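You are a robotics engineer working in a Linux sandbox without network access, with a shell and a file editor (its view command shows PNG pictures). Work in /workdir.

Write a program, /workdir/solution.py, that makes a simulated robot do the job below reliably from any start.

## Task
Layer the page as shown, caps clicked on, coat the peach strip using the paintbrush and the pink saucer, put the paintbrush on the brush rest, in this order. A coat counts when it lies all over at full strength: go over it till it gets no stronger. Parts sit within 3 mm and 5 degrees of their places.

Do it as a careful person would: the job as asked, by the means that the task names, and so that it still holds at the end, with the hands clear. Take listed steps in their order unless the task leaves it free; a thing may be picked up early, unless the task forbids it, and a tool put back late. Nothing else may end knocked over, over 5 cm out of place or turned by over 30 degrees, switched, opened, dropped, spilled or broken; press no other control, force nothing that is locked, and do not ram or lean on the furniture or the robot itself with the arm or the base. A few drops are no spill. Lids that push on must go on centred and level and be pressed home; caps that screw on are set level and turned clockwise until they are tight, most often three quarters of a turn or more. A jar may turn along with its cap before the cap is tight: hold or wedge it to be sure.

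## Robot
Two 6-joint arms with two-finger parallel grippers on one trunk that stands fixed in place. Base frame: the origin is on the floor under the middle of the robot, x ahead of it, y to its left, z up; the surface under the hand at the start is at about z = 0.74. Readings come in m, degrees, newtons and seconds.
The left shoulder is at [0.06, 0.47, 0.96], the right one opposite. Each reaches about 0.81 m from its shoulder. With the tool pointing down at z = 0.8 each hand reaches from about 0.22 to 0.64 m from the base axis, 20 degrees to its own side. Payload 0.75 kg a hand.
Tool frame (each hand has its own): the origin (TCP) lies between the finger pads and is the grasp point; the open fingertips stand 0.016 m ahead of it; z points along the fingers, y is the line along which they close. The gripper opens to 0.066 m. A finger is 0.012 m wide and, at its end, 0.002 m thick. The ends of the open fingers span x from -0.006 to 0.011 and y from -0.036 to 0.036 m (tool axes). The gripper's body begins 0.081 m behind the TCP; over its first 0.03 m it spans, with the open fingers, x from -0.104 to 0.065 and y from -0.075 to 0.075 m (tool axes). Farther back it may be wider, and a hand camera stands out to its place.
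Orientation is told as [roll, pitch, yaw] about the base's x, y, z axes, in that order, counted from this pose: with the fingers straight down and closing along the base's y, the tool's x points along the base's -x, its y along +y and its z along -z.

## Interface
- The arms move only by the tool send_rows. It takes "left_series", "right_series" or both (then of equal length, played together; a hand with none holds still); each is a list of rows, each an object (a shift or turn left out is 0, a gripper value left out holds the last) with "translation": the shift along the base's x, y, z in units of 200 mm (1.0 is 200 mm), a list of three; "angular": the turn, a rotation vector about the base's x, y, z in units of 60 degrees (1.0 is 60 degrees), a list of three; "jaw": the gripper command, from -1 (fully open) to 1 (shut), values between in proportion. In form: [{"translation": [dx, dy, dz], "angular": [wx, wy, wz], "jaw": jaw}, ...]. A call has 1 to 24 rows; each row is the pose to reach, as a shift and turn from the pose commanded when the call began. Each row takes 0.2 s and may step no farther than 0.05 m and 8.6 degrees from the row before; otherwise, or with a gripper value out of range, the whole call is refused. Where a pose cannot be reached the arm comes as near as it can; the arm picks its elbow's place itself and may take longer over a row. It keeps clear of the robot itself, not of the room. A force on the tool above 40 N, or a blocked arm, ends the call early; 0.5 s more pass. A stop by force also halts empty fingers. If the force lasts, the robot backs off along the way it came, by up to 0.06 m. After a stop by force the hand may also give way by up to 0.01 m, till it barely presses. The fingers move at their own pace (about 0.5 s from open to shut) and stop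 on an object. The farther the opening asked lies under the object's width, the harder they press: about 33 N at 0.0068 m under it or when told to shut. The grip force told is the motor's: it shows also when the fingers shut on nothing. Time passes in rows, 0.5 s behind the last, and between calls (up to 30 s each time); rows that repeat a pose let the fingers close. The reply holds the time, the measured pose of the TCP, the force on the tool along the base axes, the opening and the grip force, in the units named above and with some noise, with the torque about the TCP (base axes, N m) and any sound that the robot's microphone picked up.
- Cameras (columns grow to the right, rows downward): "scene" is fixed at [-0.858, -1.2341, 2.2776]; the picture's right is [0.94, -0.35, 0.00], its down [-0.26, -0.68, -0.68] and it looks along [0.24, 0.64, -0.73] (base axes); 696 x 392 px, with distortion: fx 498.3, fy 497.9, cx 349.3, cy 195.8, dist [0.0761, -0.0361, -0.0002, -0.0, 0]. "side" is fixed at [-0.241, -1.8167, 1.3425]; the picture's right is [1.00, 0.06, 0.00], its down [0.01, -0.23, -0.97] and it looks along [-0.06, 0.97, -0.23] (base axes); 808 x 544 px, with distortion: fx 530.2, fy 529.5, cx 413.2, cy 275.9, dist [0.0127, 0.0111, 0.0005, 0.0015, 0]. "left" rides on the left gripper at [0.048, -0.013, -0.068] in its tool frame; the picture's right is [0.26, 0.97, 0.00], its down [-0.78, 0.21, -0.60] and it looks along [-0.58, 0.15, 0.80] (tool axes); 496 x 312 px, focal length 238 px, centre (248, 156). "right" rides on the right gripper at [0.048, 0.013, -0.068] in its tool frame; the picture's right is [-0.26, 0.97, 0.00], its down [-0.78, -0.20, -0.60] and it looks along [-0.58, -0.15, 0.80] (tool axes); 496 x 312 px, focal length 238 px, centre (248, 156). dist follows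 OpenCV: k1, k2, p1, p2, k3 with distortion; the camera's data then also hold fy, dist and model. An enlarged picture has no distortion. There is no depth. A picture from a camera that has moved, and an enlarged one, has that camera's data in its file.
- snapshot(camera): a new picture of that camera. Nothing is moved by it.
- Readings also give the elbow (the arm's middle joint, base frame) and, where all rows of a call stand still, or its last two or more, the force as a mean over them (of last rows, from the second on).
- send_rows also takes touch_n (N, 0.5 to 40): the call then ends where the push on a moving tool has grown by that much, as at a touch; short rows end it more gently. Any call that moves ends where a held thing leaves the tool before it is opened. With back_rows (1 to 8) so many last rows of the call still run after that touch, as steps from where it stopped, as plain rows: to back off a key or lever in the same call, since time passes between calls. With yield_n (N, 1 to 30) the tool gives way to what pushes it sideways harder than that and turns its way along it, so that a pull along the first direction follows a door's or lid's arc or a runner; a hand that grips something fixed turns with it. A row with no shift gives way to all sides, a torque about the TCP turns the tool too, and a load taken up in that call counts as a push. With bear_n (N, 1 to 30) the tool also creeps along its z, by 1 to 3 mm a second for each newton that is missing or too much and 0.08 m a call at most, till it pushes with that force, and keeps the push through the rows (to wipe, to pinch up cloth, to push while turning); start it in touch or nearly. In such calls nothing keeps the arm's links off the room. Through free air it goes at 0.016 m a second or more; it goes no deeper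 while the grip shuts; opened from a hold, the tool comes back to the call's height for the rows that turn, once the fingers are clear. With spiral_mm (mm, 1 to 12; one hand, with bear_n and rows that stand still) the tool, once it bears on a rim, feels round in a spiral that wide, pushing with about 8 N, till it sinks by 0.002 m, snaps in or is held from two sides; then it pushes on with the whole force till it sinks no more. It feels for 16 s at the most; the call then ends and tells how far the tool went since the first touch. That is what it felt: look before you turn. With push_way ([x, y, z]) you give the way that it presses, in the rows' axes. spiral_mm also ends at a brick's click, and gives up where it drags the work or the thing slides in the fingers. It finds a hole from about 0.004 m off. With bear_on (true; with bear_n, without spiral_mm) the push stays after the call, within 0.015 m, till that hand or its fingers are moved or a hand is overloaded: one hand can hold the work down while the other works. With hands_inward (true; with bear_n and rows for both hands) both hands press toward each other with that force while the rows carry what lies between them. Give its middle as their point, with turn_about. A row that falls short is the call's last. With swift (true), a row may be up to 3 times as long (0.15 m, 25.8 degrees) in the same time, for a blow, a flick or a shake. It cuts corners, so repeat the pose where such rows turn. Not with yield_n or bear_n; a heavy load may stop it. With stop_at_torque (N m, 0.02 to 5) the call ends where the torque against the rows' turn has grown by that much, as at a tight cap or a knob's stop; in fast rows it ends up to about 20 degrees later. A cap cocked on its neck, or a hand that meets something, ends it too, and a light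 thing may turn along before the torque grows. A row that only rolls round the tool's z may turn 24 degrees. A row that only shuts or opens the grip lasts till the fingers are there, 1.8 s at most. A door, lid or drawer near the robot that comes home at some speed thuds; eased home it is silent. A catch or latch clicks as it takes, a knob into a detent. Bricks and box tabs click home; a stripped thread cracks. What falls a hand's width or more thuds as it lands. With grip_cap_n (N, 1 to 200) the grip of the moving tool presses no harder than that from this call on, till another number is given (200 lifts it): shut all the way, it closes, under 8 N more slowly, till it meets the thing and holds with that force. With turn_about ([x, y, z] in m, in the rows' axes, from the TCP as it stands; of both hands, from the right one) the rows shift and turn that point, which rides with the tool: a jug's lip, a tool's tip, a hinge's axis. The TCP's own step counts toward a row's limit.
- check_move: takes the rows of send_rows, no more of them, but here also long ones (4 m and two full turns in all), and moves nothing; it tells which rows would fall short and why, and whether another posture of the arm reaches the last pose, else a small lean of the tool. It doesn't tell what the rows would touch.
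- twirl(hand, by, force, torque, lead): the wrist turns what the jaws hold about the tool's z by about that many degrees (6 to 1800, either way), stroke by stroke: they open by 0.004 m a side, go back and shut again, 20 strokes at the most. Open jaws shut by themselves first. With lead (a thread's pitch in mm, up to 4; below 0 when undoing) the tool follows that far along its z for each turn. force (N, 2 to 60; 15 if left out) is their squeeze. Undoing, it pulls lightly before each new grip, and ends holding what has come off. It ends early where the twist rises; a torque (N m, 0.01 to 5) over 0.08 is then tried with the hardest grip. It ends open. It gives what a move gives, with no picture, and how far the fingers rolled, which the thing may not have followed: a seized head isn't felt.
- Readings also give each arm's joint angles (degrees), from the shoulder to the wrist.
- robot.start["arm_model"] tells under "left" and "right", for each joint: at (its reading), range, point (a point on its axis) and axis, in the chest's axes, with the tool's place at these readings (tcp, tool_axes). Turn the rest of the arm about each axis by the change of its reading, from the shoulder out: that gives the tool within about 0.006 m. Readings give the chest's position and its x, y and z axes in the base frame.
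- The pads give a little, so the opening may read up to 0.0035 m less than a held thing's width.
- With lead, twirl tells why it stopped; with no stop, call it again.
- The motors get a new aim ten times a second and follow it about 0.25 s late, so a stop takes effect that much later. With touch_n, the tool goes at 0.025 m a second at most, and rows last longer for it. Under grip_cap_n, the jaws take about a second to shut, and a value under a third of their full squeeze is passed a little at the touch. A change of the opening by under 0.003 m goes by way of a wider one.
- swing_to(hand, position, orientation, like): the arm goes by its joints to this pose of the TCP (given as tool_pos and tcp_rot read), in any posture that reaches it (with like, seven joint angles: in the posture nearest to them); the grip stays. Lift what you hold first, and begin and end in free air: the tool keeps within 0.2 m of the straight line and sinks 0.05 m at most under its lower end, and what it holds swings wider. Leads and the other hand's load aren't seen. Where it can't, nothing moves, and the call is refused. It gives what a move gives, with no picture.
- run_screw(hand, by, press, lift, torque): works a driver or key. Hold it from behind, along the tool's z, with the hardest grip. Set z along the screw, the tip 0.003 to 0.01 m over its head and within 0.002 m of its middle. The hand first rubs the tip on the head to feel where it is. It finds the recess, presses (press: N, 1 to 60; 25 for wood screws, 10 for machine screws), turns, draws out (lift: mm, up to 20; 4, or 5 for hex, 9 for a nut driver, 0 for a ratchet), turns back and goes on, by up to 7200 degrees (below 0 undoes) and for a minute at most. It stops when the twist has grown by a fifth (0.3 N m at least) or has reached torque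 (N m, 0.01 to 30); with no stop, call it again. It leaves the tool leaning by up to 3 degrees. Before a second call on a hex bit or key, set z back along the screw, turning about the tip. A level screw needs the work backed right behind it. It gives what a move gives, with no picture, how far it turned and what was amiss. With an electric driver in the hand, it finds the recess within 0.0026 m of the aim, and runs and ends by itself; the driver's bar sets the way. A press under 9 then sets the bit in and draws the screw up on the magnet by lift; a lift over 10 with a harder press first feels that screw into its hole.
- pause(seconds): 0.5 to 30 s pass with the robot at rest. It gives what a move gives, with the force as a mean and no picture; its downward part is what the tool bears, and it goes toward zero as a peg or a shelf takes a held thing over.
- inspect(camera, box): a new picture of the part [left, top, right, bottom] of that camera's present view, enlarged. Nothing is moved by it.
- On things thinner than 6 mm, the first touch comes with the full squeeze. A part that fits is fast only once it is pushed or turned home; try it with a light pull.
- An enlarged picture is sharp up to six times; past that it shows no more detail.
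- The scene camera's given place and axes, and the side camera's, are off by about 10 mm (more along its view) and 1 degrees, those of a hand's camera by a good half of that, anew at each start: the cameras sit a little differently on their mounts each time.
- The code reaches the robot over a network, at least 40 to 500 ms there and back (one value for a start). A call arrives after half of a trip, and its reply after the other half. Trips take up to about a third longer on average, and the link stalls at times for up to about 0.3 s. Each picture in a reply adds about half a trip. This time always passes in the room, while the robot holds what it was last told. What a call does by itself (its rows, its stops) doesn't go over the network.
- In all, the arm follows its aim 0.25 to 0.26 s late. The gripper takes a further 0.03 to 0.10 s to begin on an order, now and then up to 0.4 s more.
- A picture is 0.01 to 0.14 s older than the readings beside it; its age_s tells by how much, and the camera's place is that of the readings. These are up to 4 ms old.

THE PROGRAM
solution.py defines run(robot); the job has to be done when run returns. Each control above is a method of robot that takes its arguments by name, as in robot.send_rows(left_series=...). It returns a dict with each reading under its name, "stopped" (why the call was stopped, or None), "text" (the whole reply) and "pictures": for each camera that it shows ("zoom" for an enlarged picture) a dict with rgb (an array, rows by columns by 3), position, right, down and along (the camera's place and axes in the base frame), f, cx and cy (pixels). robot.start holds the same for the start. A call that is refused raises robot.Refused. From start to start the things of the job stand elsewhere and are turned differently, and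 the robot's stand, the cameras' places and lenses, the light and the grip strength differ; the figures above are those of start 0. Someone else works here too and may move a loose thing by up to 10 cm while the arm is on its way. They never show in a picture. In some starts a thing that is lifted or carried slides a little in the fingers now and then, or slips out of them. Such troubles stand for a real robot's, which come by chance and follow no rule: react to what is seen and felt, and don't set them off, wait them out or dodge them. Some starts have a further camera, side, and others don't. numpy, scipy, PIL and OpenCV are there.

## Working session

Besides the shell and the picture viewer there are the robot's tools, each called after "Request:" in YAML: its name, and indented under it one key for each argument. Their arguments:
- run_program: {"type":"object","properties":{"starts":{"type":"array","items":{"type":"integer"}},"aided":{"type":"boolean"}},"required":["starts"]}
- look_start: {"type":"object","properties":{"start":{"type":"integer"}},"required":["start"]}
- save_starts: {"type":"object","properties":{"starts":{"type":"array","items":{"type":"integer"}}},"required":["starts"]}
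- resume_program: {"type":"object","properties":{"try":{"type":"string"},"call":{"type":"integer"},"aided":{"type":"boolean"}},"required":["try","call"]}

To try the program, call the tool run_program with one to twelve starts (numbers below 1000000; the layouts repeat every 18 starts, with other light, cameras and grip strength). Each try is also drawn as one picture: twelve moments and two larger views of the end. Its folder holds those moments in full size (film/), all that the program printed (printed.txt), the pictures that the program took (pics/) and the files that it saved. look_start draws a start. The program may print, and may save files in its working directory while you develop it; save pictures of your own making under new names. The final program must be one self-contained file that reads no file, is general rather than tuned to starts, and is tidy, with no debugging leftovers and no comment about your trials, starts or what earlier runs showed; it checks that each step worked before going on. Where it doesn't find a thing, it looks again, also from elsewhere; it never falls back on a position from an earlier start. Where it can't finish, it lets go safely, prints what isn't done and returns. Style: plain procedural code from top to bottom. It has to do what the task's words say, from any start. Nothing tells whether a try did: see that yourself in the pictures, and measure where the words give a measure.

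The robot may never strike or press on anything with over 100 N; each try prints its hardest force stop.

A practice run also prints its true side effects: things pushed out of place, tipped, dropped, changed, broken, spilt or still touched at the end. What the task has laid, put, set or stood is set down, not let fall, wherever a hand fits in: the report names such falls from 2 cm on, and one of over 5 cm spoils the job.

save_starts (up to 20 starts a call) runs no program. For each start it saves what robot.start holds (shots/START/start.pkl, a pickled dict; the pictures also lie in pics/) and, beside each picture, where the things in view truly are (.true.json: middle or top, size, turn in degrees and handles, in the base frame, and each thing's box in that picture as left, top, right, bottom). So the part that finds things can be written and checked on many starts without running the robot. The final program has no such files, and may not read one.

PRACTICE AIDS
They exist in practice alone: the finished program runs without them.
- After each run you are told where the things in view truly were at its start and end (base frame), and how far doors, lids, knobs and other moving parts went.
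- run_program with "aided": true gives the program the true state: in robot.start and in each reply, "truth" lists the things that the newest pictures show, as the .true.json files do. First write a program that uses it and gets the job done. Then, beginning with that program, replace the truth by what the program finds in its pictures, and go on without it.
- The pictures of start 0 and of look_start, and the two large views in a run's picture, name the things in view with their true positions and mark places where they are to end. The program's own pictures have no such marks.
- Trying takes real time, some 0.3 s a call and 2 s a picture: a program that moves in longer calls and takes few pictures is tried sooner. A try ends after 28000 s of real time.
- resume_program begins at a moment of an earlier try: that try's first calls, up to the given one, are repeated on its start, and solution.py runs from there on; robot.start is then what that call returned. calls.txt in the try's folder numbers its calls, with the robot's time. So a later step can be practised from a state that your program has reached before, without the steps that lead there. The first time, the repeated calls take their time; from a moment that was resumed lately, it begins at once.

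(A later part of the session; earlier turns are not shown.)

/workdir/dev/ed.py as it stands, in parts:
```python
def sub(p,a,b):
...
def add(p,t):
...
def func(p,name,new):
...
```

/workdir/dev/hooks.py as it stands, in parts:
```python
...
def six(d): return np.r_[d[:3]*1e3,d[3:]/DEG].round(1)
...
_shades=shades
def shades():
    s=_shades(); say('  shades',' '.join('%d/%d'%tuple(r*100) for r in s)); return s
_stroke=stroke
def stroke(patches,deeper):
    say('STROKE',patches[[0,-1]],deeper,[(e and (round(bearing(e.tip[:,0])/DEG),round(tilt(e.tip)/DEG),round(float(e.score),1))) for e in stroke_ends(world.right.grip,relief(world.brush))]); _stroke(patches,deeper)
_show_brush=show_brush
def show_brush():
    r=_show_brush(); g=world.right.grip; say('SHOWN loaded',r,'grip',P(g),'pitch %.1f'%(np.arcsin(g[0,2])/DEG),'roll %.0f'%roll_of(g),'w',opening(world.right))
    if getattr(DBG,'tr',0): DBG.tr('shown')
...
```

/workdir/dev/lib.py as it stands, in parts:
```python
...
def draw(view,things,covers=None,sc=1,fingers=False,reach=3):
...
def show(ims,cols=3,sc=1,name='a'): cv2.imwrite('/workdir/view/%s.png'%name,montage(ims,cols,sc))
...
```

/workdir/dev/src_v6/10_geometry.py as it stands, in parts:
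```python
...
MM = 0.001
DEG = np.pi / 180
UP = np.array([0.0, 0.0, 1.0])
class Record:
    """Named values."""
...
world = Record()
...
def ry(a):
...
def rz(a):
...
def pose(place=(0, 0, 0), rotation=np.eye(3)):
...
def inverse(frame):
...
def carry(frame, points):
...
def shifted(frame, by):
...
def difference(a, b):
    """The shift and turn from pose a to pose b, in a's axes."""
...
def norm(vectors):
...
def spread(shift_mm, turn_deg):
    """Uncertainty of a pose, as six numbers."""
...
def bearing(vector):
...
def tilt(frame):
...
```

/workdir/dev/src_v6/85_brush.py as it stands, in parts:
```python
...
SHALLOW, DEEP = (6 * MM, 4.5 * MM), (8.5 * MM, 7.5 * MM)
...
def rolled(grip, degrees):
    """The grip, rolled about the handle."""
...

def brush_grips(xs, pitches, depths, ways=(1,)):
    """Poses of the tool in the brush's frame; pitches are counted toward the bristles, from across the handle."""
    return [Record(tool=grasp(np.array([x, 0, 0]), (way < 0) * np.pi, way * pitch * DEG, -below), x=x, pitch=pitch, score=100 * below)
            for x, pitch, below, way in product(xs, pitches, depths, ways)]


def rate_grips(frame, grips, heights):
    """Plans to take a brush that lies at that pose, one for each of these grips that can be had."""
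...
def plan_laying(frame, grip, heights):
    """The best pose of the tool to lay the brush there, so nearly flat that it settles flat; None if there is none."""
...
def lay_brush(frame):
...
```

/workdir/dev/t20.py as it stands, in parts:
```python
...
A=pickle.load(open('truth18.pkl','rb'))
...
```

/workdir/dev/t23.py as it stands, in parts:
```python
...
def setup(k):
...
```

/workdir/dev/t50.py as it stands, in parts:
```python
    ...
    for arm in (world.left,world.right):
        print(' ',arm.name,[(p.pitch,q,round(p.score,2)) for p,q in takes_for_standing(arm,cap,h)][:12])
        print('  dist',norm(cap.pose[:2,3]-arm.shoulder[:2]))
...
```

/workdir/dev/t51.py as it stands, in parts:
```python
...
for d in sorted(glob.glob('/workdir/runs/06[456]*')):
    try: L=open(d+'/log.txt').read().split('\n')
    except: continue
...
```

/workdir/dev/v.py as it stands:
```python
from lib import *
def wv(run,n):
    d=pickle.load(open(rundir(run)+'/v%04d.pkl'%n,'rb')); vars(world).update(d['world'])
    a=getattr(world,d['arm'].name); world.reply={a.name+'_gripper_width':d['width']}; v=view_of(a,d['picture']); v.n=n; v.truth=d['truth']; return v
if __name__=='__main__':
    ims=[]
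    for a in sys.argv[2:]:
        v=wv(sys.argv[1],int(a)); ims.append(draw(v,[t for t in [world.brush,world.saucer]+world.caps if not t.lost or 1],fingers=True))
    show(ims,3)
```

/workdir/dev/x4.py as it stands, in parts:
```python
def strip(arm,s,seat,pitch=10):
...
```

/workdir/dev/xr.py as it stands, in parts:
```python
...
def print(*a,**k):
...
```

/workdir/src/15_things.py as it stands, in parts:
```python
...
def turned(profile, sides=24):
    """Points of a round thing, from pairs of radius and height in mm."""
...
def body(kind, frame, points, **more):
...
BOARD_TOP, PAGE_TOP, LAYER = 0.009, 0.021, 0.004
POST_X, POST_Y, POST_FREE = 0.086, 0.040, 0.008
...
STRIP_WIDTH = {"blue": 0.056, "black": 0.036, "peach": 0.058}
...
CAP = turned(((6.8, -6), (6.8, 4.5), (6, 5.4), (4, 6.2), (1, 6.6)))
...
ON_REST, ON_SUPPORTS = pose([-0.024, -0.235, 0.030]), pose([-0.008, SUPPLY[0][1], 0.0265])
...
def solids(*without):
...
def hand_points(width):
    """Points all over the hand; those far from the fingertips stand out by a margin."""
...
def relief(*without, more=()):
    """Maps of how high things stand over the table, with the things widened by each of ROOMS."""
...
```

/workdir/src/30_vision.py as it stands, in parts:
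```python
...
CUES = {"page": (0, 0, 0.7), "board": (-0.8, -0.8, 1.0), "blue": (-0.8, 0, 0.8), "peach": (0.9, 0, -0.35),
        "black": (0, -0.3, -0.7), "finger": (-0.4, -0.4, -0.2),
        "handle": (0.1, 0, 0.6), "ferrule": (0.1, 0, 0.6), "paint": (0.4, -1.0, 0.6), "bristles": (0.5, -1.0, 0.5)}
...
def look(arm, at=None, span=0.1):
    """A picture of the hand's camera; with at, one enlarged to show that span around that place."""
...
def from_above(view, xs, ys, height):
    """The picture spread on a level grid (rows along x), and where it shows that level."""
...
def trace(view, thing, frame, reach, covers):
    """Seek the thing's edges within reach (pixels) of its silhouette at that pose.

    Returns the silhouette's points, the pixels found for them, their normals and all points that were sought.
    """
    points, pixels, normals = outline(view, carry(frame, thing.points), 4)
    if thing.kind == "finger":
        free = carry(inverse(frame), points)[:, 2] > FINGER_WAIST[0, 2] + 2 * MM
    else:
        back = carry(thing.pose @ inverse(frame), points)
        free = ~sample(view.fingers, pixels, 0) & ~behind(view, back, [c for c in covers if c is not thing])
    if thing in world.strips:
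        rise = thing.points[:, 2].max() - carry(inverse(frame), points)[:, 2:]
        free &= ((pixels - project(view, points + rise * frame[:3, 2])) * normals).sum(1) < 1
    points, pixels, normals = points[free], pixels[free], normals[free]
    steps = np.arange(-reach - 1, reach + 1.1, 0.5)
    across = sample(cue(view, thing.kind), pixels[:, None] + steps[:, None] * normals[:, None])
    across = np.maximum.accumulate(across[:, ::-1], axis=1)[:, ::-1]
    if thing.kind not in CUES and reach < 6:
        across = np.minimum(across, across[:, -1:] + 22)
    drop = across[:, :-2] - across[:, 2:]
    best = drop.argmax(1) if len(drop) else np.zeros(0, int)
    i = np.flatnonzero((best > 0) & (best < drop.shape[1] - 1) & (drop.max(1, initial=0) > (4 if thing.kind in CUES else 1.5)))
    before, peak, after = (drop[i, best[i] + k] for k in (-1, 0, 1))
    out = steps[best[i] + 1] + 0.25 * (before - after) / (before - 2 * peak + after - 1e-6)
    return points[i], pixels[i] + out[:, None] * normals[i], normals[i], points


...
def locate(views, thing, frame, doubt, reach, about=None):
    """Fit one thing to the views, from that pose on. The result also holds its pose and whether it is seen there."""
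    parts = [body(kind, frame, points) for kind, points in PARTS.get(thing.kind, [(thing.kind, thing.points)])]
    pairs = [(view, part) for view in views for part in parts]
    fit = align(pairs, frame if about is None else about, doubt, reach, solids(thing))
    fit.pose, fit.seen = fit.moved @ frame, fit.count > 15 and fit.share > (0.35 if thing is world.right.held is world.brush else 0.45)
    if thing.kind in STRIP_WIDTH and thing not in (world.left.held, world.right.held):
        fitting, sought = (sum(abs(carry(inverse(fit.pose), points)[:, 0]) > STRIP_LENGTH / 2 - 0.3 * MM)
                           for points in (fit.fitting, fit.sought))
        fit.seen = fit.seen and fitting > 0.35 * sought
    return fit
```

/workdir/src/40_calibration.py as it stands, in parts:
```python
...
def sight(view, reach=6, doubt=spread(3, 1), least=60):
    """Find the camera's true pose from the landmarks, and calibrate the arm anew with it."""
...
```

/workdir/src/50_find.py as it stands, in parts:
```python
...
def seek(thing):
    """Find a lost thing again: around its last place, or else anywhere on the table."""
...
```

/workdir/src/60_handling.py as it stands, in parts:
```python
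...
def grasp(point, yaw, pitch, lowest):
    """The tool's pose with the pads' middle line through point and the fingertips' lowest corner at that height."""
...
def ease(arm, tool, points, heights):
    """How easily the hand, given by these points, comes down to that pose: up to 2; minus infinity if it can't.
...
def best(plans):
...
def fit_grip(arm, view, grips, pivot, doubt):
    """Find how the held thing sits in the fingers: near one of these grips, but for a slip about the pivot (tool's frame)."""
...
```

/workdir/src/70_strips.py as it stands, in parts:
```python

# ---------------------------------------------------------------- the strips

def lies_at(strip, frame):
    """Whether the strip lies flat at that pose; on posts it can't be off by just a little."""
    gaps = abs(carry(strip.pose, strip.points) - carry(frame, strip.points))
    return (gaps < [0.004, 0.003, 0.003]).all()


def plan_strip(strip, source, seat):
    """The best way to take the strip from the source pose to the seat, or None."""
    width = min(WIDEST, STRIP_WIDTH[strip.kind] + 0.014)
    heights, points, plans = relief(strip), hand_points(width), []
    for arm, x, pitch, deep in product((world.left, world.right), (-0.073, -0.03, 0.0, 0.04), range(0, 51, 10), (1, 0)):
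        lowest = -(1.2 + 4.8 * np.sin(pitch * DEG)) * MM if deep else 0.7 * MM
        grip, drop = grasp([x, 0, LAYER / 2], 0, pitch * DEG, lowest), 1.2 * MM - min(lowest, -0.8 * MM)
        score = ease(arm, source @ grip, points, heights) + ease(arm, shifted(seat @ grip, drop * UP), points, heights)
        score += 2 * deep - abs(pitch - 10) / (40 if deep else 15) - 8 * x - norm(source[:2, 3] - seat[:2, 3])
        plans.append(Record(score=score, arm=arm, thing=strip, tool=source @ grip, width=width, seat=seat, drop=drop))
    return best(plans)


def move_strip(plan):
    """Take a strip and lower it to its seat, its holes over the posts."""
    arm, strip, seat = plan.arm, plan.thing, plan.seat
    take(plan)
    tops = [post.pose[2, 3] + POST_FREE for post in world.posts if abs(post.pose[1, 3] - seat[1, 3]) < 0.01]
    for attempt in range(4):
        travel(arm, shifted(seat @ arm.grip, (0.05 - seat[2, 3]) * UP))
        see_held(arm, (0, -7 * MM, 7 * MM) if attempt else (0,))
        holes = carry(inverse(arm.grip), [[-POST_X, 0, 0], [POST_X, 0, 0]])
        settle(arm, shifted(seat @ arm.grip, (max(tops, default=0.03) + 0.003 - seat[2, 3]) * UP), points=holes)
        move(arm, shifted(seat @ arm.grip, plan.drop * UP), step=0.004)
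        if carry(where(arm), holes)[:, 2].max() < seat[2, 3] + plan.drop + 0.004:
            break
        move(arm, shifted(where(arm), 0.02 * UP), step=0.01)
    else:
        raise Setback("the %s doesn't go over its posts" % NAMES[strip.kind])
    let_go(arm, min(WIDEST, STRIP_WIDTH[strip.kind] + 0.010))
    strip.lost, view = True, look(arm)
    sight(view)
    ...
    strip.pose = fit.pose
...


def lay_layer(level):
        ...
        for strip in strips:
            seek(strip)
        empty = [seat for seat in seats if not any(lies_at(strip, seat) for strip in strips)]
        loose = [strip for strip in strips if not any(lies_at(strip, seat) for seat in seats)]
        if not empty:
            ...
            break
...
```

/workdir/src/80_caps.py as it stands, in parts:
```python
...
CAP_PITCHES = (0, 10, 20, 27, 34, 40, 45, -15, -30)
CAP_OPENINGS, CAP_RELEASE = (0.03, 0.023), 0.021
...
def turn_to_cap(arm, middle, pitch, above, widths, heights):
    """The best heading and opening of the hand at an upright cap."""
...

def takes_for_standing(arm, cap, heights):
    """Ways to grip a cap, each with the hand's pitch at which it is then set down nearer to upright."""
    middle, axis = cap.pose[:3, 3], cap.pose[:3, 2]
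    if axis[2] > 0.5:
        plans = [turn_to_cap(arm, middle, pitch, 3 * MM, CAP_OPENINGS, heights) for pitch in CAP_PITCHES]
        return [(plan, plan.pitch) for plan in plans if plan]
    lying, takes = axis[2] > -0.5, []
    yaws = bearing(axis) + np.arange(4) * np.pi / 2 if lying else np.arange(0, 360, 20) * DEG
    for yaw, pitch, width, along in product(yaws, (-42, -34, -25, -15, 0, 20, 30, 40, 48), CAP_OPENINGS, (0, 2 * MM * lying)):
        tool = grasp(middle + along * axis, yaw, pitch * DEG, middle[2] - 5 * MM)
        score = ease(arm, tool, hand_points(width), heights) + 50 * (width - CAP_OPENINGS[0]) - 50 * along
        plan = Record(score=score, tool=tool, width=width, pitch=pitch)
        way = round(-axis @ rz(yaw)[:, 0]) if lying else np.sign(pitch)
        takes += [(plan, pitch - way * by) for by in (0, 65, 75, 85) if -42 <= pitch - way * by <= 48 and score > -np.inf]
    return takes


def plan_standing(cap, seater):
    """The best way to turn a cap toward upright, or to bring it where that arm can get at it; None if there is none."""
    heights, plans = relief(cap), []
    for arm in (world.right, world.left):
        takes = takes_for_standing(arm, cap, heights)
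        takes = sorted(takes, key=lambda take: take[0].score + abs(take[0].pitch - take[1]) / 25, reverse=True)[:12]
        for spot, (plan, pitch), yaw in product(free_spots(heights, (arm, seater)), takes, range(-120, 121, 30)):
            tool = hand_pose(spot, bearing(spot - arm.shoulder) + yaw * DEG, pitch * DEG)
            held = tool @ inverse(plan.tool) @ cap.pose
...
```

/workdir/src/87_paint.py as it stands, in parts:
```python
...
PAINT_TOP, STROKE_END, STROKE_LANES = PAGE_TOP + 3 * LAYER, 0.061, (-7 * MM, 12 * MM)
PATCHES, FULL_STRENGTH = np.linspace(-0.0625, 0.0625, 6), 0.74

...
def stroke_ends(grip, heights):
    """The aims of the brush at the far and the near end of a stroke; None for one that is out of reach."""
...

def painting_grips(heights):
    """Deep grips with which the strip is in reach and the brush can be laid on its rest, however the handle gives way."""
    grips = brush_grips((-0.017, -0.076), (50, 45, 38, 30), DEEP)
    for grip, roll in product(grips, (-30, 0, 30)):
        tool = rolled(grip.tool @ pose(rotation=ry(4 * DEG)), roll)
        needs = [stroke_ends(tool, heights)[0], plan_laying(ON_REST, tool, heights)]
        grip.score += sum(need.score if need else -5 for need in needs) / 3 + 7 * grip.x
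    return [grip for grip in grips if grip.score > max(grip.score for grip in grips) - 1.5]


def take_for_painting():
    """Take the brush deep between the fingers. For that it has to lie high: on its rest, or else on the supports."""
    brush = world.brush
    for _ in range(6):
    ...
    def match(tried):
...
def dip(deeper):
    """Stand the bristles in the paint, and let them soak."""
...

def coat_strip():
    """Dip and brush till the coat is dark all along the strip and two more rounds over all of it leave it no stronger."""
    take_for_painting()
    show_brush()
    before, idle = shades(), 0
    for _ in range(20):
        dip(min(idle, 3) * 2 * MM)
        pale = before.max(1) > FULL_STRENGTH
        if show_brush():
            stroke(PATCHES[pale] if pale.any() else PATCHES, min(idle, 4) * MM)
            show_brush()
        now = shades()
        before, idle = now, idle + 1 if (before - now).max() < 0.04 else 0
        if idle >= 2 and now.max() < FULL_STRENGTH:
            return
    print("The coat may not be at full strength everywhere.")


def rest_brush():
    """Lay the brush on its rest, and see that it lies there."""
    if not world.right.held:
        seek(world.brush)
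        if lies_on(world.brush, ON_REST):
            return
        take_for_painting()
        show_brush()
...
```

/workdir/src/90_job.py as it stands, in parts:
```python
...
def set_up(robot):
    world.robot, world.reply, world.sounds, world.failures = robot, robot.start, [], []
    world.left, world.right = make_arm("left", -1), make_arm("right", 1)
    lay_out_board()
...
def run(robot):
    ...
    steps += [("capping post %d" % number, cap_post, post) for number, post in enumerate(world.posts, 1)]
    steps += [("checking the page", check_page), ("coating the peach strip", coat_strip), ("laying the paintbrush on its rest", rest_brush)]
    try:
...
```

```bash
cd /workdir/dev; cp -r ../src src_v7; cat > e1.py <<'E'
from ed import *
sub('87','PATCHES, FULL_STRENGTH = np.linspace(-0.0625, 0.0625, 6), 0.74','PATCHES, FULL_STRENGTH, MOST_ROUNDS = np.linspace(-0.063, 0.063, 7), 0.75, 24')
func('87','shades','''
def shades():
    """How light the coat is against the bare ends of the strip, in patches along either edge."""
    view = look(world.left, [0, 0, PAINT_TOP], 0.26)
    coated, bare = (from_above(view, xs, np.r_[-23:-13, 14:24] * MM, PAINT_TOP)[0][..., 1:].sum(-1)
                    for xs in (np.add.outer(PATCHES, np.arange(-7, 8) * MM).ravel(), np.r_[-97:-78, 79:98] * MM))
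    return cv2.resize(coated, (2, len(PATCHES)), interpolation=cv2.INTER_AREA) / np.percentile(bare, 65)
''')
func('87','painting_grips','''
def painting_grips(heights):
    """Deep grips with which the strip is in reach and the brush can be laid on its rest, however the handle gives way.

    The middle of the handle is the firmer hold; its end serves where the strip is too far for that.
    """
    grips = brush_grips((-0.017, -0.076), (50, 45, 38, 30), DEEP)
    for grip, roll in product(grips, (-30, 0, 30)):
        tool = rolled(grip.tool @ pose(rotation=ry(4 * DEG)), roll)
        needs = [stroke_ends(tool, heights)[0], plan_laying(ON_REST, tool, heights)]
        grip.score += sum(need.score if need else -7 for need in needs) / 3 + 7 * grip.x
    return [grip for grip in grips if grip.score > max(grip.score for grip in grips) - 0.8]
''')
sub('30','''    i = np.flatnonzero((best > 0) & (best < drop.shape[1] - 1) & (drop.max(1, initial=0) > (4 if thing.kind in CUES else 1.5)))
''','''    i = np.flatnonzero((best > 0) & (best < drop.shape[1] - 1) & (drop.max(1, initial=0) > (4 if thing.kind in CUES else 1.5)))
    if thing.kind in STRIP_WIDTH and len(i):
        inside = across[i, np.maximum(best[i] - 3, 0)]
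        i = i[inside > np.percentile(inside, 80) - 75]
''')
E
python3 e1.py; cat > t52.py <<'E'
# painting grip scores per layout
from t23 import *
for k in map(int,sys.argv[1:]):
    setup(k); world.caps=[]
    for s,(y,l) in zip(world.strips,((-.04,0),(.04,0),(-.04,1),(.04,1),(0,2))): s.pose=pose([0,y,PAGE_TOP+l*LAYER])
    world.caps=[body('cap',shifted(p.pose,.006*UP),CAP,checked=True) for p in world.posts]
    h=relief(world.brush)
    grips = brush_grips((-0.017, -0.076), (50, 45, 38, 30), DEEP); out=[]
    for grip in grips:
        s=''
        for roll in (-30,0,30):
            tool = rolled(grip.tool @ pose(rotation=ry(4 * DEG)), roll)
            needs = [stroke_ends(tool, h)[0], plan_laying(ON_REST, tool, h)]
            grip.score += sum(need.score if need else -5 for need in needs) / 3
            s+=('S' if not needs[0] else '')+('L' if not needs[1] else '')
        on=[bool(rate_grips(f,[grip],h)) for f in (ON_REST,ON_SUPPORTS)]
        out.append('%.1f%s%s'%(grip.score,s,''.join('' if o else c for o,c in zip(on,'rs'))))
    print(k,np.round(A[k][1][:2],2),' '.join(out[:8]),'|',' '.join(out[8:]))
E
python3 t52.py 0 1 3 4 5 7 9 11 13 14 15
```

```text
0 [0.44 0.05] 3.8 3.8 4.0 4.1 4.0 3.9 2.1L 2.0L | -2.1LLLr -0.6LLr 4.3r 4.1r 4.4 4.3 2.3L 2.2L
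1 [0.49 0.  ] 2.0L 2.0L 3.9 4.0 2.1L 2.0L 2.0L 1.9L | 2.3L 2.2L 2.4L 2.3L 2.3L 2.2L 2.2L 2.1L
3 [0.54 0.05] 3.5 3.6 3.5 3.5 1.6L 1.5L 1.3S 1.2S | 4.4 4.3 4.2 4.1 3.9 3.8 1.9L 1.8L
4 [ 0.54 -0.05] 2.0L 2.0L 2.0L 2.0L 3.9 3.8 4.1 4.0 | 2.4L 2.3L 2.3L 2.2L 4.4 4.3 4.3 4.2
5 [0.49 0.1 ] 3.6 3.7 3.6 3.6 3.5 3.4 1.4S 1.3S | 4.3 4.2 4.3 4.2 4.1 4.0 3.8 3.7
7 [0.44 0.  ] 3.7 3.6 3.9 3.9 4.1 4.0 4.3 4.2 | 4.2 4.1 4.3 4.2 4.3 3.7 2.3L 2.2L
9 [0.44 0.1 ] 3.8 3.9 3.8 3.9 3.8 3.7 3.6 3.5 | 3.9 3.8r 4.3 4.2 4.4 4.3 4.0 3.9
11 [0.49 0.05] 3.6 3.7 3.9 3.9 3.7 3.6 1.8L 3.1 | 4.6 4.5 4.5 4.4 4.2 4.1 2.1L 2.0L
13 [0.54 0.15] -3.1SSS -3.0SSS -2.9SSS -2.9SSS -2.7SSS -2.8SSS -2.7SSS -2.8SSS | 3.9 3.8 3.8 3.7 1.4S 1.3S -2.7SSS -2.8SSS
14 [0.44 0.15] 3.5 3.6 3.6 3.6 1.5S 1.4S -0.6SS -0.7SS | 4.1 4.0 4.2 4.1 4.1 4.0 3.8 3.7
15 [ 0.44 -0.05] 2.0L 2.0L 2.1L 2.1L 4.1 4.0 4.4 4.3 | 4.2r 4.0r 4.2 4.1 2.3L 2.2L 4.4 4.3
```

```bash
cd /workdir/dev; cat > e2.py <<'E'
from ed import *
sub('87','/ 3 + 7 * grip.x','/ 3 + 30 * grip.x')
func('87','coat_strip','''
def coat_strip():
    """Dip and brush till the coat is dark all along the strip and one more round over all of it leaves it no stronger."""
    arm, idle = world.right, 0
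    take_for_painting()
    show_brush()
    before = shades()
    world.bare = before if world.bare is None else world.bare
    while world.rounds < MOST_ROUNDS:
        world.rounds += 1
        if pitch_of(arm.grip) < pitch_of(inverse(arm.source.pose) @ arm.source.tool) - MOST_CREEP:
            lay_brush(ON_REST)
            take_for_painting()
            show_brush()
        dip(min(idle, 3) * 2 * MM)
        pale, wet = (before / world.bare).max(1) > FULL_STRENGTH, show_brush()
        if wet:
            stroke(PATCHES[pale] if pale.any() else PATCHES, min(idle, 4) * MM)
            show_brush()
        now = shades()
        before, idle = now, idle + 1 if (before - now).max() < 0.04 else 0
        if wet and idle and not pale.any():
            return
    print("The coat may not be at full strength everywhere.")
''')
sub('87','PATCHES, FULL_STRENGTH, MOST_ROUNDS = np.linspace(-0.063, 0.063, 7), 0.75, 24','PATCHES, FULL_STRENGTH = np.linspace(-0.063, 0.063, 7), 0.75\nMOST_ROUNDS, MOST_CREEP = 24, 14 * DEG')
sub('85','''def brush_grips(''','''def pitch_of(grip):
    return np.arcsin(grip[0, 2])


def brush_grips(''')
sub('90','''    world.left, world.right = make_arm''','''    world.bare, world.rounds = None, 0
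    world.left, world.right = make_arm''')
func('70','lies_at','''
def lies_at(strip, frame):
    """Whether the strip has both holes where they are at that pose; on posts they can't be off by just a little."""
    gaps = abs(carry(strip.pose, HOLES) - carry(frame, HOLES))
    return (gaps < [0.006, 0.004, 0.004]).all() and tilt(strip.pose) < 15 * DEG
''')
sub('70','''# ---------------------------------------------------------------- the strips
''','''# ---------------------------------------------------------------- the strips

HOLES = np.array([[-POST_X, 0, 0], [POST_X, 0, 0]])

''')
sub('70','carry(inverse(arm.grip), [[-POST_X, 0, 0], [POST_X, 0, 0]])','carry(inverse(arm.grip), HOLES)')
sub('70','''            seek(strip)
''','''            seek(strip)
            strip.pose = next((seat for seat in seats if lies_at(strip, seat)), strip.pose)
''')
func('80','takes_for_standing','''
def takes_for_standing(arm, cap, heights):
    """Ways to grip a cap, each with the hand's pitch at which it is then set down nearer to upright.

    Where something stands in the way, the fingers take it a little to one side, or less deep.
    """
    middle, axis, takes = cap.pose[:3, 3], cap.pose[:3, 2], []
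    if axis[2] > 0.5:
        for pitch, above, aside in product(CAP_PITCHES, (3 * MM, 5.5 * MM), turned(((0, 0), (2.5, 0)), 4)[3:]):
            plan = turn_to_cap(arm, middle + aside, pitch, above, CAP_OPENINGS, heights)
            if plan:
                plan.score -= 120 * (above - 3 * MM + norm(aside))
                takes.append((plan, pitch))
        return takes
    lying = axis[2] > -0.5
    yaws = bearing(axis) + np.arange(4) * np.pi / 2 if lying else np.arange(0, 360, 20) * DEG
    asides = np.outer([0, 2, 4, -2], axis) * MM if lying else turned(((0, 0), (2.5, 0)), 4)[3:]
    for yaw, pitch, width, aside, above in product(yaws, (-42, -34, -25, -15, 0, 20, 30, 40, 48), CAP_OPENINGS, asides, (0, 2 * MM)):
        tool = grasp(middle + aside, yaw, pitch * DEG, middle[2] - 5 * MM + above)
        score = ease(arm, tool, hand_points(width), heights) + 50 * (width - CAP_OPENINGS[0]) - 120 * norm(aside) - 250 * above
        plan = Record(score=score, tool=tool, width=width, pitch=pitch)
        way = round(-axis @ rz(yaw)[:, 0]) if lying else np.sign(pitch)
        takes += [(plan, pitch - way * by) for by in (0, 65, 75, 85) if -42 <= pitch - way * by <= 48 and score > -np.inf]
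    return takes
''')
E
python3 e2.py; time python3 t50.py | cut -c1-300; cat > t53.py <<'E'
from v import *
# refit held black strips and verdicts with the new trace
for a in sys.argv[1:]:
    r,n,kind=a.split(':'); v=wv(r,int(n)); arm=v.arm; sight(v)
    if kind=='h':
        g=arm.grip; import lib; lib.where=lambda a: v.tool
        fit_grip(arm,v,[shifted(g,[b,0,0]) for b in (0,-.007,.007)],pose(),np.array([3 * MM, 0.6 * MM, 3 * MM, DEG, 4 * DEG, DEG])); print(a,six(difference(inverse(g),inverse(arm.grip))))
    else:
        s=[s for s in world.strips if s.lost][0]; seat=pose([0,.04*np.sign(s.pose[1,3]),.025]); f=locate([v],s,seat,spread(3,1.5),9); s.pose=f.pose; print(a,six(difference(seat,f.pose)),f.count,round(f.share,2),f.seen,lies_at(s,seat))
E
python3 t53.py 066_start42:{105,114,124,150,160,170,176,196}:h 066_start42:{132,186,206}:v 066_start48:{115,133}:v 066_start53:{116,136}:v
```

```text
left off [-0.62 -0.17 -0.03  1.94  0.18 -3.92] sh [-0.3803  0.4719  0.2187] mount [-4.1  0.8 -1.9] [-0.74  0.26 -0.  ]
right off [ 0.34  0.19 -0.09 -0.94 -1.45 -1.67] sh [-0.3859 -0.47    0.2218] mount [10.   4.  -9.4] [-0.08  0.06  0.37]
[('left', 27, 0.0035, np.float64(0.91)), ('right', 27, 0.0035, np.float64(0.89)), ('left', 34, 0.0035, np.float64(0.75)), ('right', 34, 0.0035, np.float64(0.75)), ('left', 27, 0.005, np.float64(0.69)), ('right', 27, 0.005, np.float64(0.67)), ('right', 34, 0.005, np.float64(0.53)), ('left', 34, 0.005
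[156, -164, 7] 88.79014581026593
  left []
  dist 0.831394540641727
  right [(20, 20, np.float64(-0.08)), (20, 20, np.float64(0.16)), (20, 20, np.float64(0.36)), (20, 20, np.float64(-0.43)), (20, 20, np.float64(-0.19)), (20, 20, np.float64(0.01)), (30, 30, np.float64(0.06)), (30, 30, np.float64(0.3)), (30, 30, np.float64(0.5)), (30, 30, np.float64(-0.29)), (30, 30, 
  dist 0.6221629446665444
[-157, -367, 7] 1.0537489147926413
  left []
  dist 0.8680287326507853
  right [(0, 0, np.float64(0.29)), (0, 0, np.float64(-0.04)), (0, 0, np.float64(-0.33)), (0, 0, np.float64(0.7)), (10, 10, np.float64(-0.04)), (10, 10, np.float64(-0.04)), (10, 10, np.float64(-0.33)), (10, 10, np.float64(0.36)), (10, 10, np.float64(-0.34)), (20, 20, np.float64(0.1)), (20, 20, np.flo
  dist 0.2508937434697103
[96, -256, 15] [41, -525, 7] 15.536522302883174
066_start42:105:h [0.9  0.99 0.12 0.19 0.51 0.64]
066_start42:114:h [ 0.23 -0.12 -0.23 -0.06  0.04 -0.01]
066_start42:124:h [ 9.7  -0.21 -0.01  0.1   0.33 -0.11]
066_start42:150:h [ 9.2   0.48  2.55 -0.04  0.44  0.47]
066_start42:160:h [-1.57  0.15 -0.98  0.07  0.78  0.21]
066_start42:170:h [-6.24 -0.    0.71  0.02  0.33  0.01]
066_start42:176:h [-1.19  0.44 -0.27  0.4   0.63 -0.19]
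066_start42:196:h [ 0.04  0.59 -1.67  0.16  1.76  0.36]
real	0m1.818s
user	0m1.920s
sys	0m0.083s
Traceback (most recent call last):
  File "/workdir/dev/t53.py", line 9, in <module>
    s=[s for s in world.strips if s.lost][0]; seat=pose([0,.04*np.sign(s.pose[1,3]),.025]); f=locate([v],s,seat,spread(3,1.5),9); s.pose=f.pose; print(a,six(difference(seat,f.pose)),f.count,round(f.share,2),f.seen,lies_at(s,seat))
      ~~~~~~~~~~~~~~~~~~~~~~~~~~~~~~~~~~~^^^
IndexError: list index out of range
```

```bash
cd /workdir/dev; sed -i 's/s=\[s for s in world.strips if s.lost\]\[0\];/s=min([s for s in world.strips if s.kind=="black"],key=lambda s:abs(s.pose[1,3]-v.tool[1,3]));/' t53.py; python3 t53.py  066_start42:{132,186,206}:v 066_start48:{115,133}:v 066_start53:{116,136}:v; cat > t54.py <<'E'
from v import *
ims=[]
for a in sys.argv[1:]:
    r,n=a.split(':'); v=wv(r,int(n)); sight(v)
    s=min([s for s in world.strips if s.kind=="black"],key=lambda s:abs(s.pose[1,3]-v.tool[1,3])); s.pose=pose([0,.04*np.sign(s.pose[1,3]),.025])
    im=draw(v,[s],covers=solids(s),sc=4,reach=3); ims.append(im[:800,600:1500])
show(ims,2)
E
python3 t54.py 066_start42:206 066_start48:133
```

```text
066_start42:132:v [ 4.58 -0.2   4.86 -0.02 -3.99  0.18] 102 0.74 False False
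066_start42:186:v [ 2.13  0.18 -1.08 -0.35  0.03  0.07] 103 0.86 True True
066_start42:206:v [ 0.12 -0.01 -1.08 -0.1   0.32  0.14] 81 0.84 True True
066_start48:115:v [ 0.39 -0.53 -1.13 -0.76 -0.31 -0.02] 146 0.89 True True
066_start48:133:v [ 0.   -0.67 -0.97 -0.2   0.34 -0.07] 72 0.82 False True
066_start53:116:v [ 1.3  -0.52 -1.28 -0.25 -0.62 -0.06] 110 0.85 True True
066_start53:136:v [ 1.   -0.02 -1.41  0.51  0.42  0.  ] 85 0.88 True True
```

View /workdir/view/a.png

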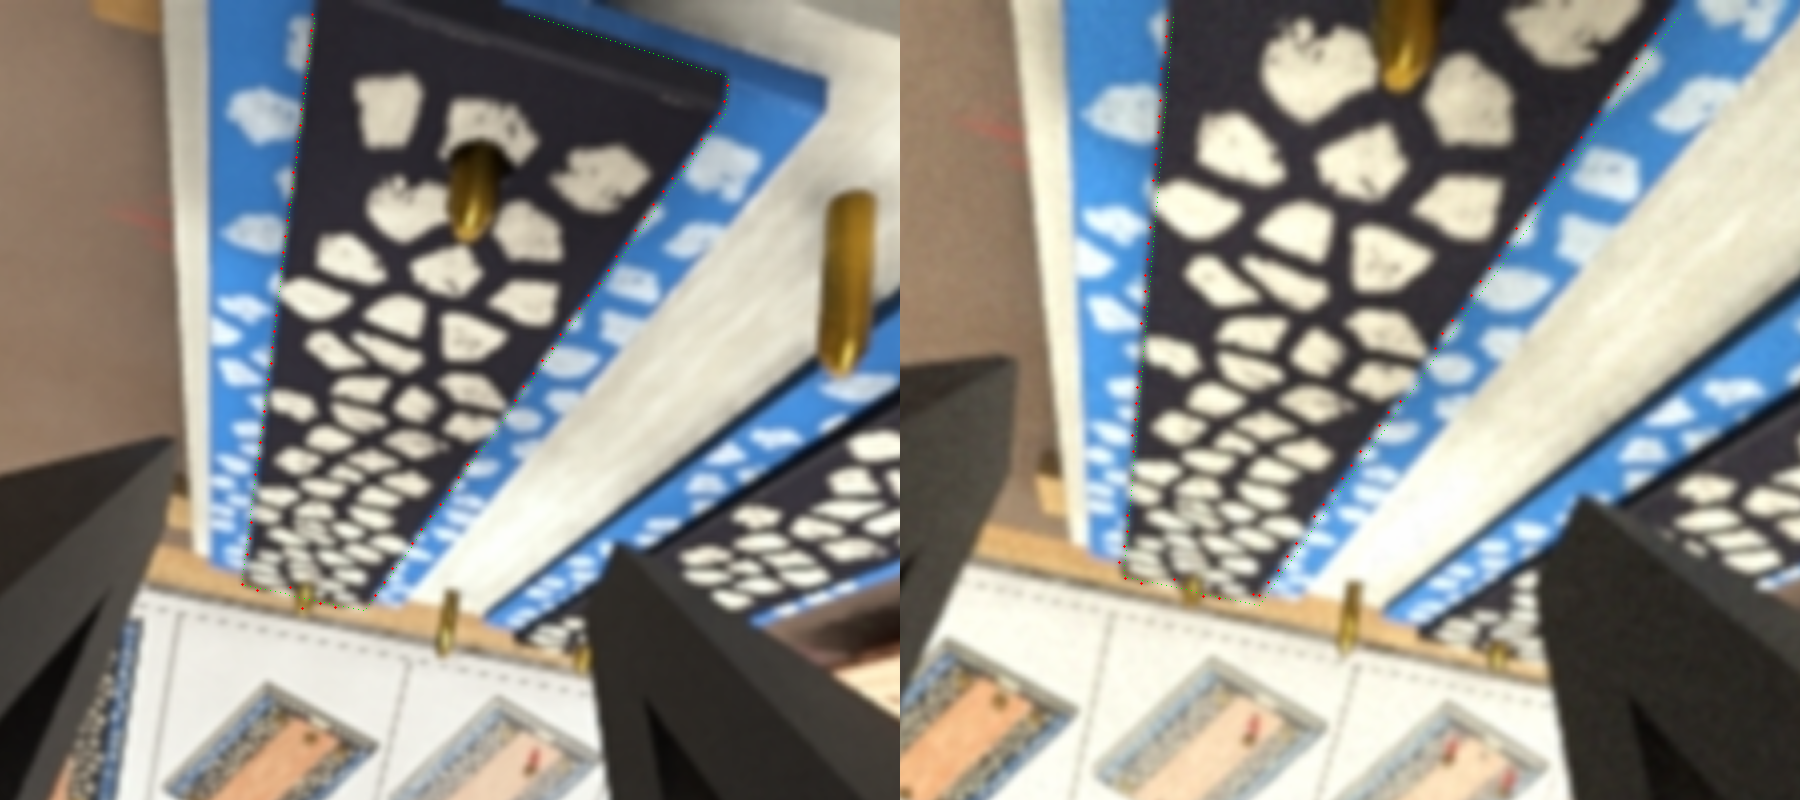

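```bash
cd /workdir/dev; cat > e3.py <<'E'
from ed import *
sub('30','fitting > 0.35 * sought','fitting > 0.35 * sought - 3')
sub('70','- 8 * x - norm','- 16 * x - norm')
E
python3 e3.py; cat > t55.py <<'E'
from v import *
import re,lib
for d in sorted(glob.glob('/workdir/runs/066*')):
    r=d.split('/')[-1]; print(r)
    for l in open(d+'/log.txt'):
        m=re.match(r'\[(\d+)\]\s+(loc see_before_g|loc move_strip|grip) (blue|black|peach) (\[.*?\])(.*)',l)
        if not m: continue
        n=int(m[1]); v=wv(r,n); arm=v.arm; sight(v); old=np.array(m[4][1:-1].split(),float)
        if m[2]=='grip':
            g=arm.grip; lib.where=lambda a: v.tool
            fit_grip(arm,v,[g],pose(),np.array([3 * MM, 0.6 * MM, 3 * MM, DEG, 4 * DEG, DEG])); new=six(difference(inverse(g),inverse(arm.grip))); seen=True; sh=0
        else:
            s=min([s for s in world.strips if s.kind==m[3]],key=lambda s:abs(s.pose[1,3]-v.tool[1,3]))
            fr=s.pose if 'before' in m[2] else pose([0,.04*np.round(s.pose[1,3]/.04),.021+.004*['blue','black','peach'].index(m[3])])
            f=locate([v],s,fr,spread(3,1.5),9); new=six(difference(fr,f.pose)); seen=f.seen; sh=f.share
        if abs(new-old).max()>.6 or not seen or abs(new).max()>3: print('  ',n,m[2],m[3],old,new.round(1),seen,round(sh,2),m[5])
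E
python3 t55.py
```

```text
066_start36
   107 grip black [ 0.6  0.1 -0.8  0.2  0.1 -0.3] [-0.  -0.2 -0.7  0.   0.2 -0.3] True 0 
066_start42
   114 grip black [-9.5 -0.   0.2 -0.  -0.5 -0. ] [ 0.2 -0.1 -0.2 -0.1  0.  -0. ] True 0 
   124 grip black [-7.4 -0.2  0.  -0.1  0.4 -0.2] [ 9.7 -0.2 -0.   0.2  0.3 -0.1] True 0 
   132 loc move_strip black [-1.4 -0.1  3.7  0.7 -3.4  0.3] [ 4.6 -0.2  4.9 -0.  -4.   0.2] True 0.74  103 0.78 True
   150 grip black [ 9.   0.4  2.6 -0.6  0.5  0.5] [ 8.9  0.5  2.7 -0.5  0.4  0.5] True 0 
   160 grip black [-5.5  0.1 -0.9 -0.3  0.5  0.1] [-1.6  0.2 -1.   0.1  0.8  0.2] True 0 
   176 grip black [-2.5  0.4 -0.2  0.4  0.5 -0.2] [-1.2  0.4 -0.3  0.4  0.6 -0.2] True 0 
   188 loc see_before_g black [ 1.3  0.  -0.3 -0.1 -0.3  0. ] [ 1.1  0.2 -1.   0.1  0.2  0.1] True 0.82  89 0.82 True
   206 loc move_strip black [ 0.9 -0.5  2.5 -0.6 -2.2 -0.3] [ 0.1 -0.  -1.1 -0.1  0.3  0.1] True 0.84  74 0.75 True
066_start43
   73 grip blue [ 0.9 -0.3 -0.5 -0.7  0.1  0.3] [-0.3 -0.1  0.2 -0.3  0.3  0.3] True 0 
   83 loc move_strip blue [ 2.9  0.6 -1.   0.2 -0.1  0. ] [ 3.2  0.9 -0.9  0.1 -0.1 -0. ] True 0.94  121 0.96 True
   104 grip black [-0.6 -0.2 -0.6 -0.1 -0.1 -0.2] [-0.1 -0.4  0.1 -0.1 -0.1 -0.3] True 0 
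   141 grip peach [-0.   0.4 -3.8 -0.2  2.9  0.3] [-0.2  0.4 -3.9 -0.1  3.   0.3] True 0 
066_start44
   88 grip blue [ 1.2  0.3 -0.4 -0.6  0.4  0.4] [ 0.6  0.1 -0.5 -0.6  0.4  0.4] True 0 
066_start45
066_start47
   98 grip blue [-7.4  0.1 -0.1 -0.   3.6  0. ] [ 0.   1.   0.6  1.   5.8 -0.9] True 0 
   105 grip blue [ 7.7 -0.1 -0.1  0.2  1.6 -0.7] [ 0.1  0.3  0.9  0.2  1.  -0.2] True 0 
   112 loc move_strip blue [ 3.4 -0.6 -0.7 -0.3 -0.2  0.4] [ 3.4 -0.7 -0.8 -0.1 -0.2  0.4] True 0.79  114 0.99 True
   130 grip black [ 0.1 -0.   0.4 -0.1  0.2  0.1] [-0.2  0.  -0.3  0.1  0.6  0.2] True 0 
   155 grip black [ 0.2 -0.8 -6.1 -0.1  4.8 -0.5] [-0.2 -0.4 -6.3  0.1  5.  -0.4] True 0 
066_start48
   76 loc move_strip blue [ 3.3 -1.3 -1.1 -0.3  0.1  0. ] [ 3.  -2.4 -0.5 -0.3  0.1  0. ] True 0.82  125 0.95 True
   85 grip blue [ 0.4 -0.8 -0.3 -0.8 -0.   0.2] [ 0.5 -0.   0.  -0.3 -0.1  0.2] True 0 
   101 loc move_strip blue [ 1.9 -0.2 -0.5 -0.1 -0.2 -0. ] [ 2.5  0.  -0.6 -0.2 -0.1 -0. ] True 0.79  126 0.97 True
   117 loc see_before_g black [ 1.9 -0.1 -0.3 -0.3 -0.3 -0.2] [-0.4 -0.1 -0.7 -0.   0.  -0.1] True 0.81  77 0.84 True
   133 loc move_strip black [ 5.2 -1.1  1.4 -0.8 -1.5 -0.4] [ 0.  -0.7 -1.  -0.2  0.3 -0.1] True 0.82  72 0.79 True
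066_start51
   79 loc see_before_g blue [-0.5 -0.1  0.2  0.  -0.4 -0. ] [ 0.1 -0.1  0.  -0.  -0.3 -0. ] True 0.77  124 0.93 True
   96 loc move_strip blue [ 1.5 -0.4 -0.8 -0.6 -0.   0. ] [ 2.2 -0.7 -1.  -0.4 -0.   0. ] True 0.77  121 0.92 True
066_start52
   94 grip blue [ 0.9 -0.8 -0.5 -1.4  0.2  0.2] [ 0.3 -0.1 -0.4 -0.8  0.2  0.2] True 0 
066_start53
   136 loc move_strip black [ 1.7 -0.8  1.5 -0.3 -1.7 -0.6] [ 1.  -0.  -1.4  0.5  0.4  0. ] True 0.88  87 0.88 True
```

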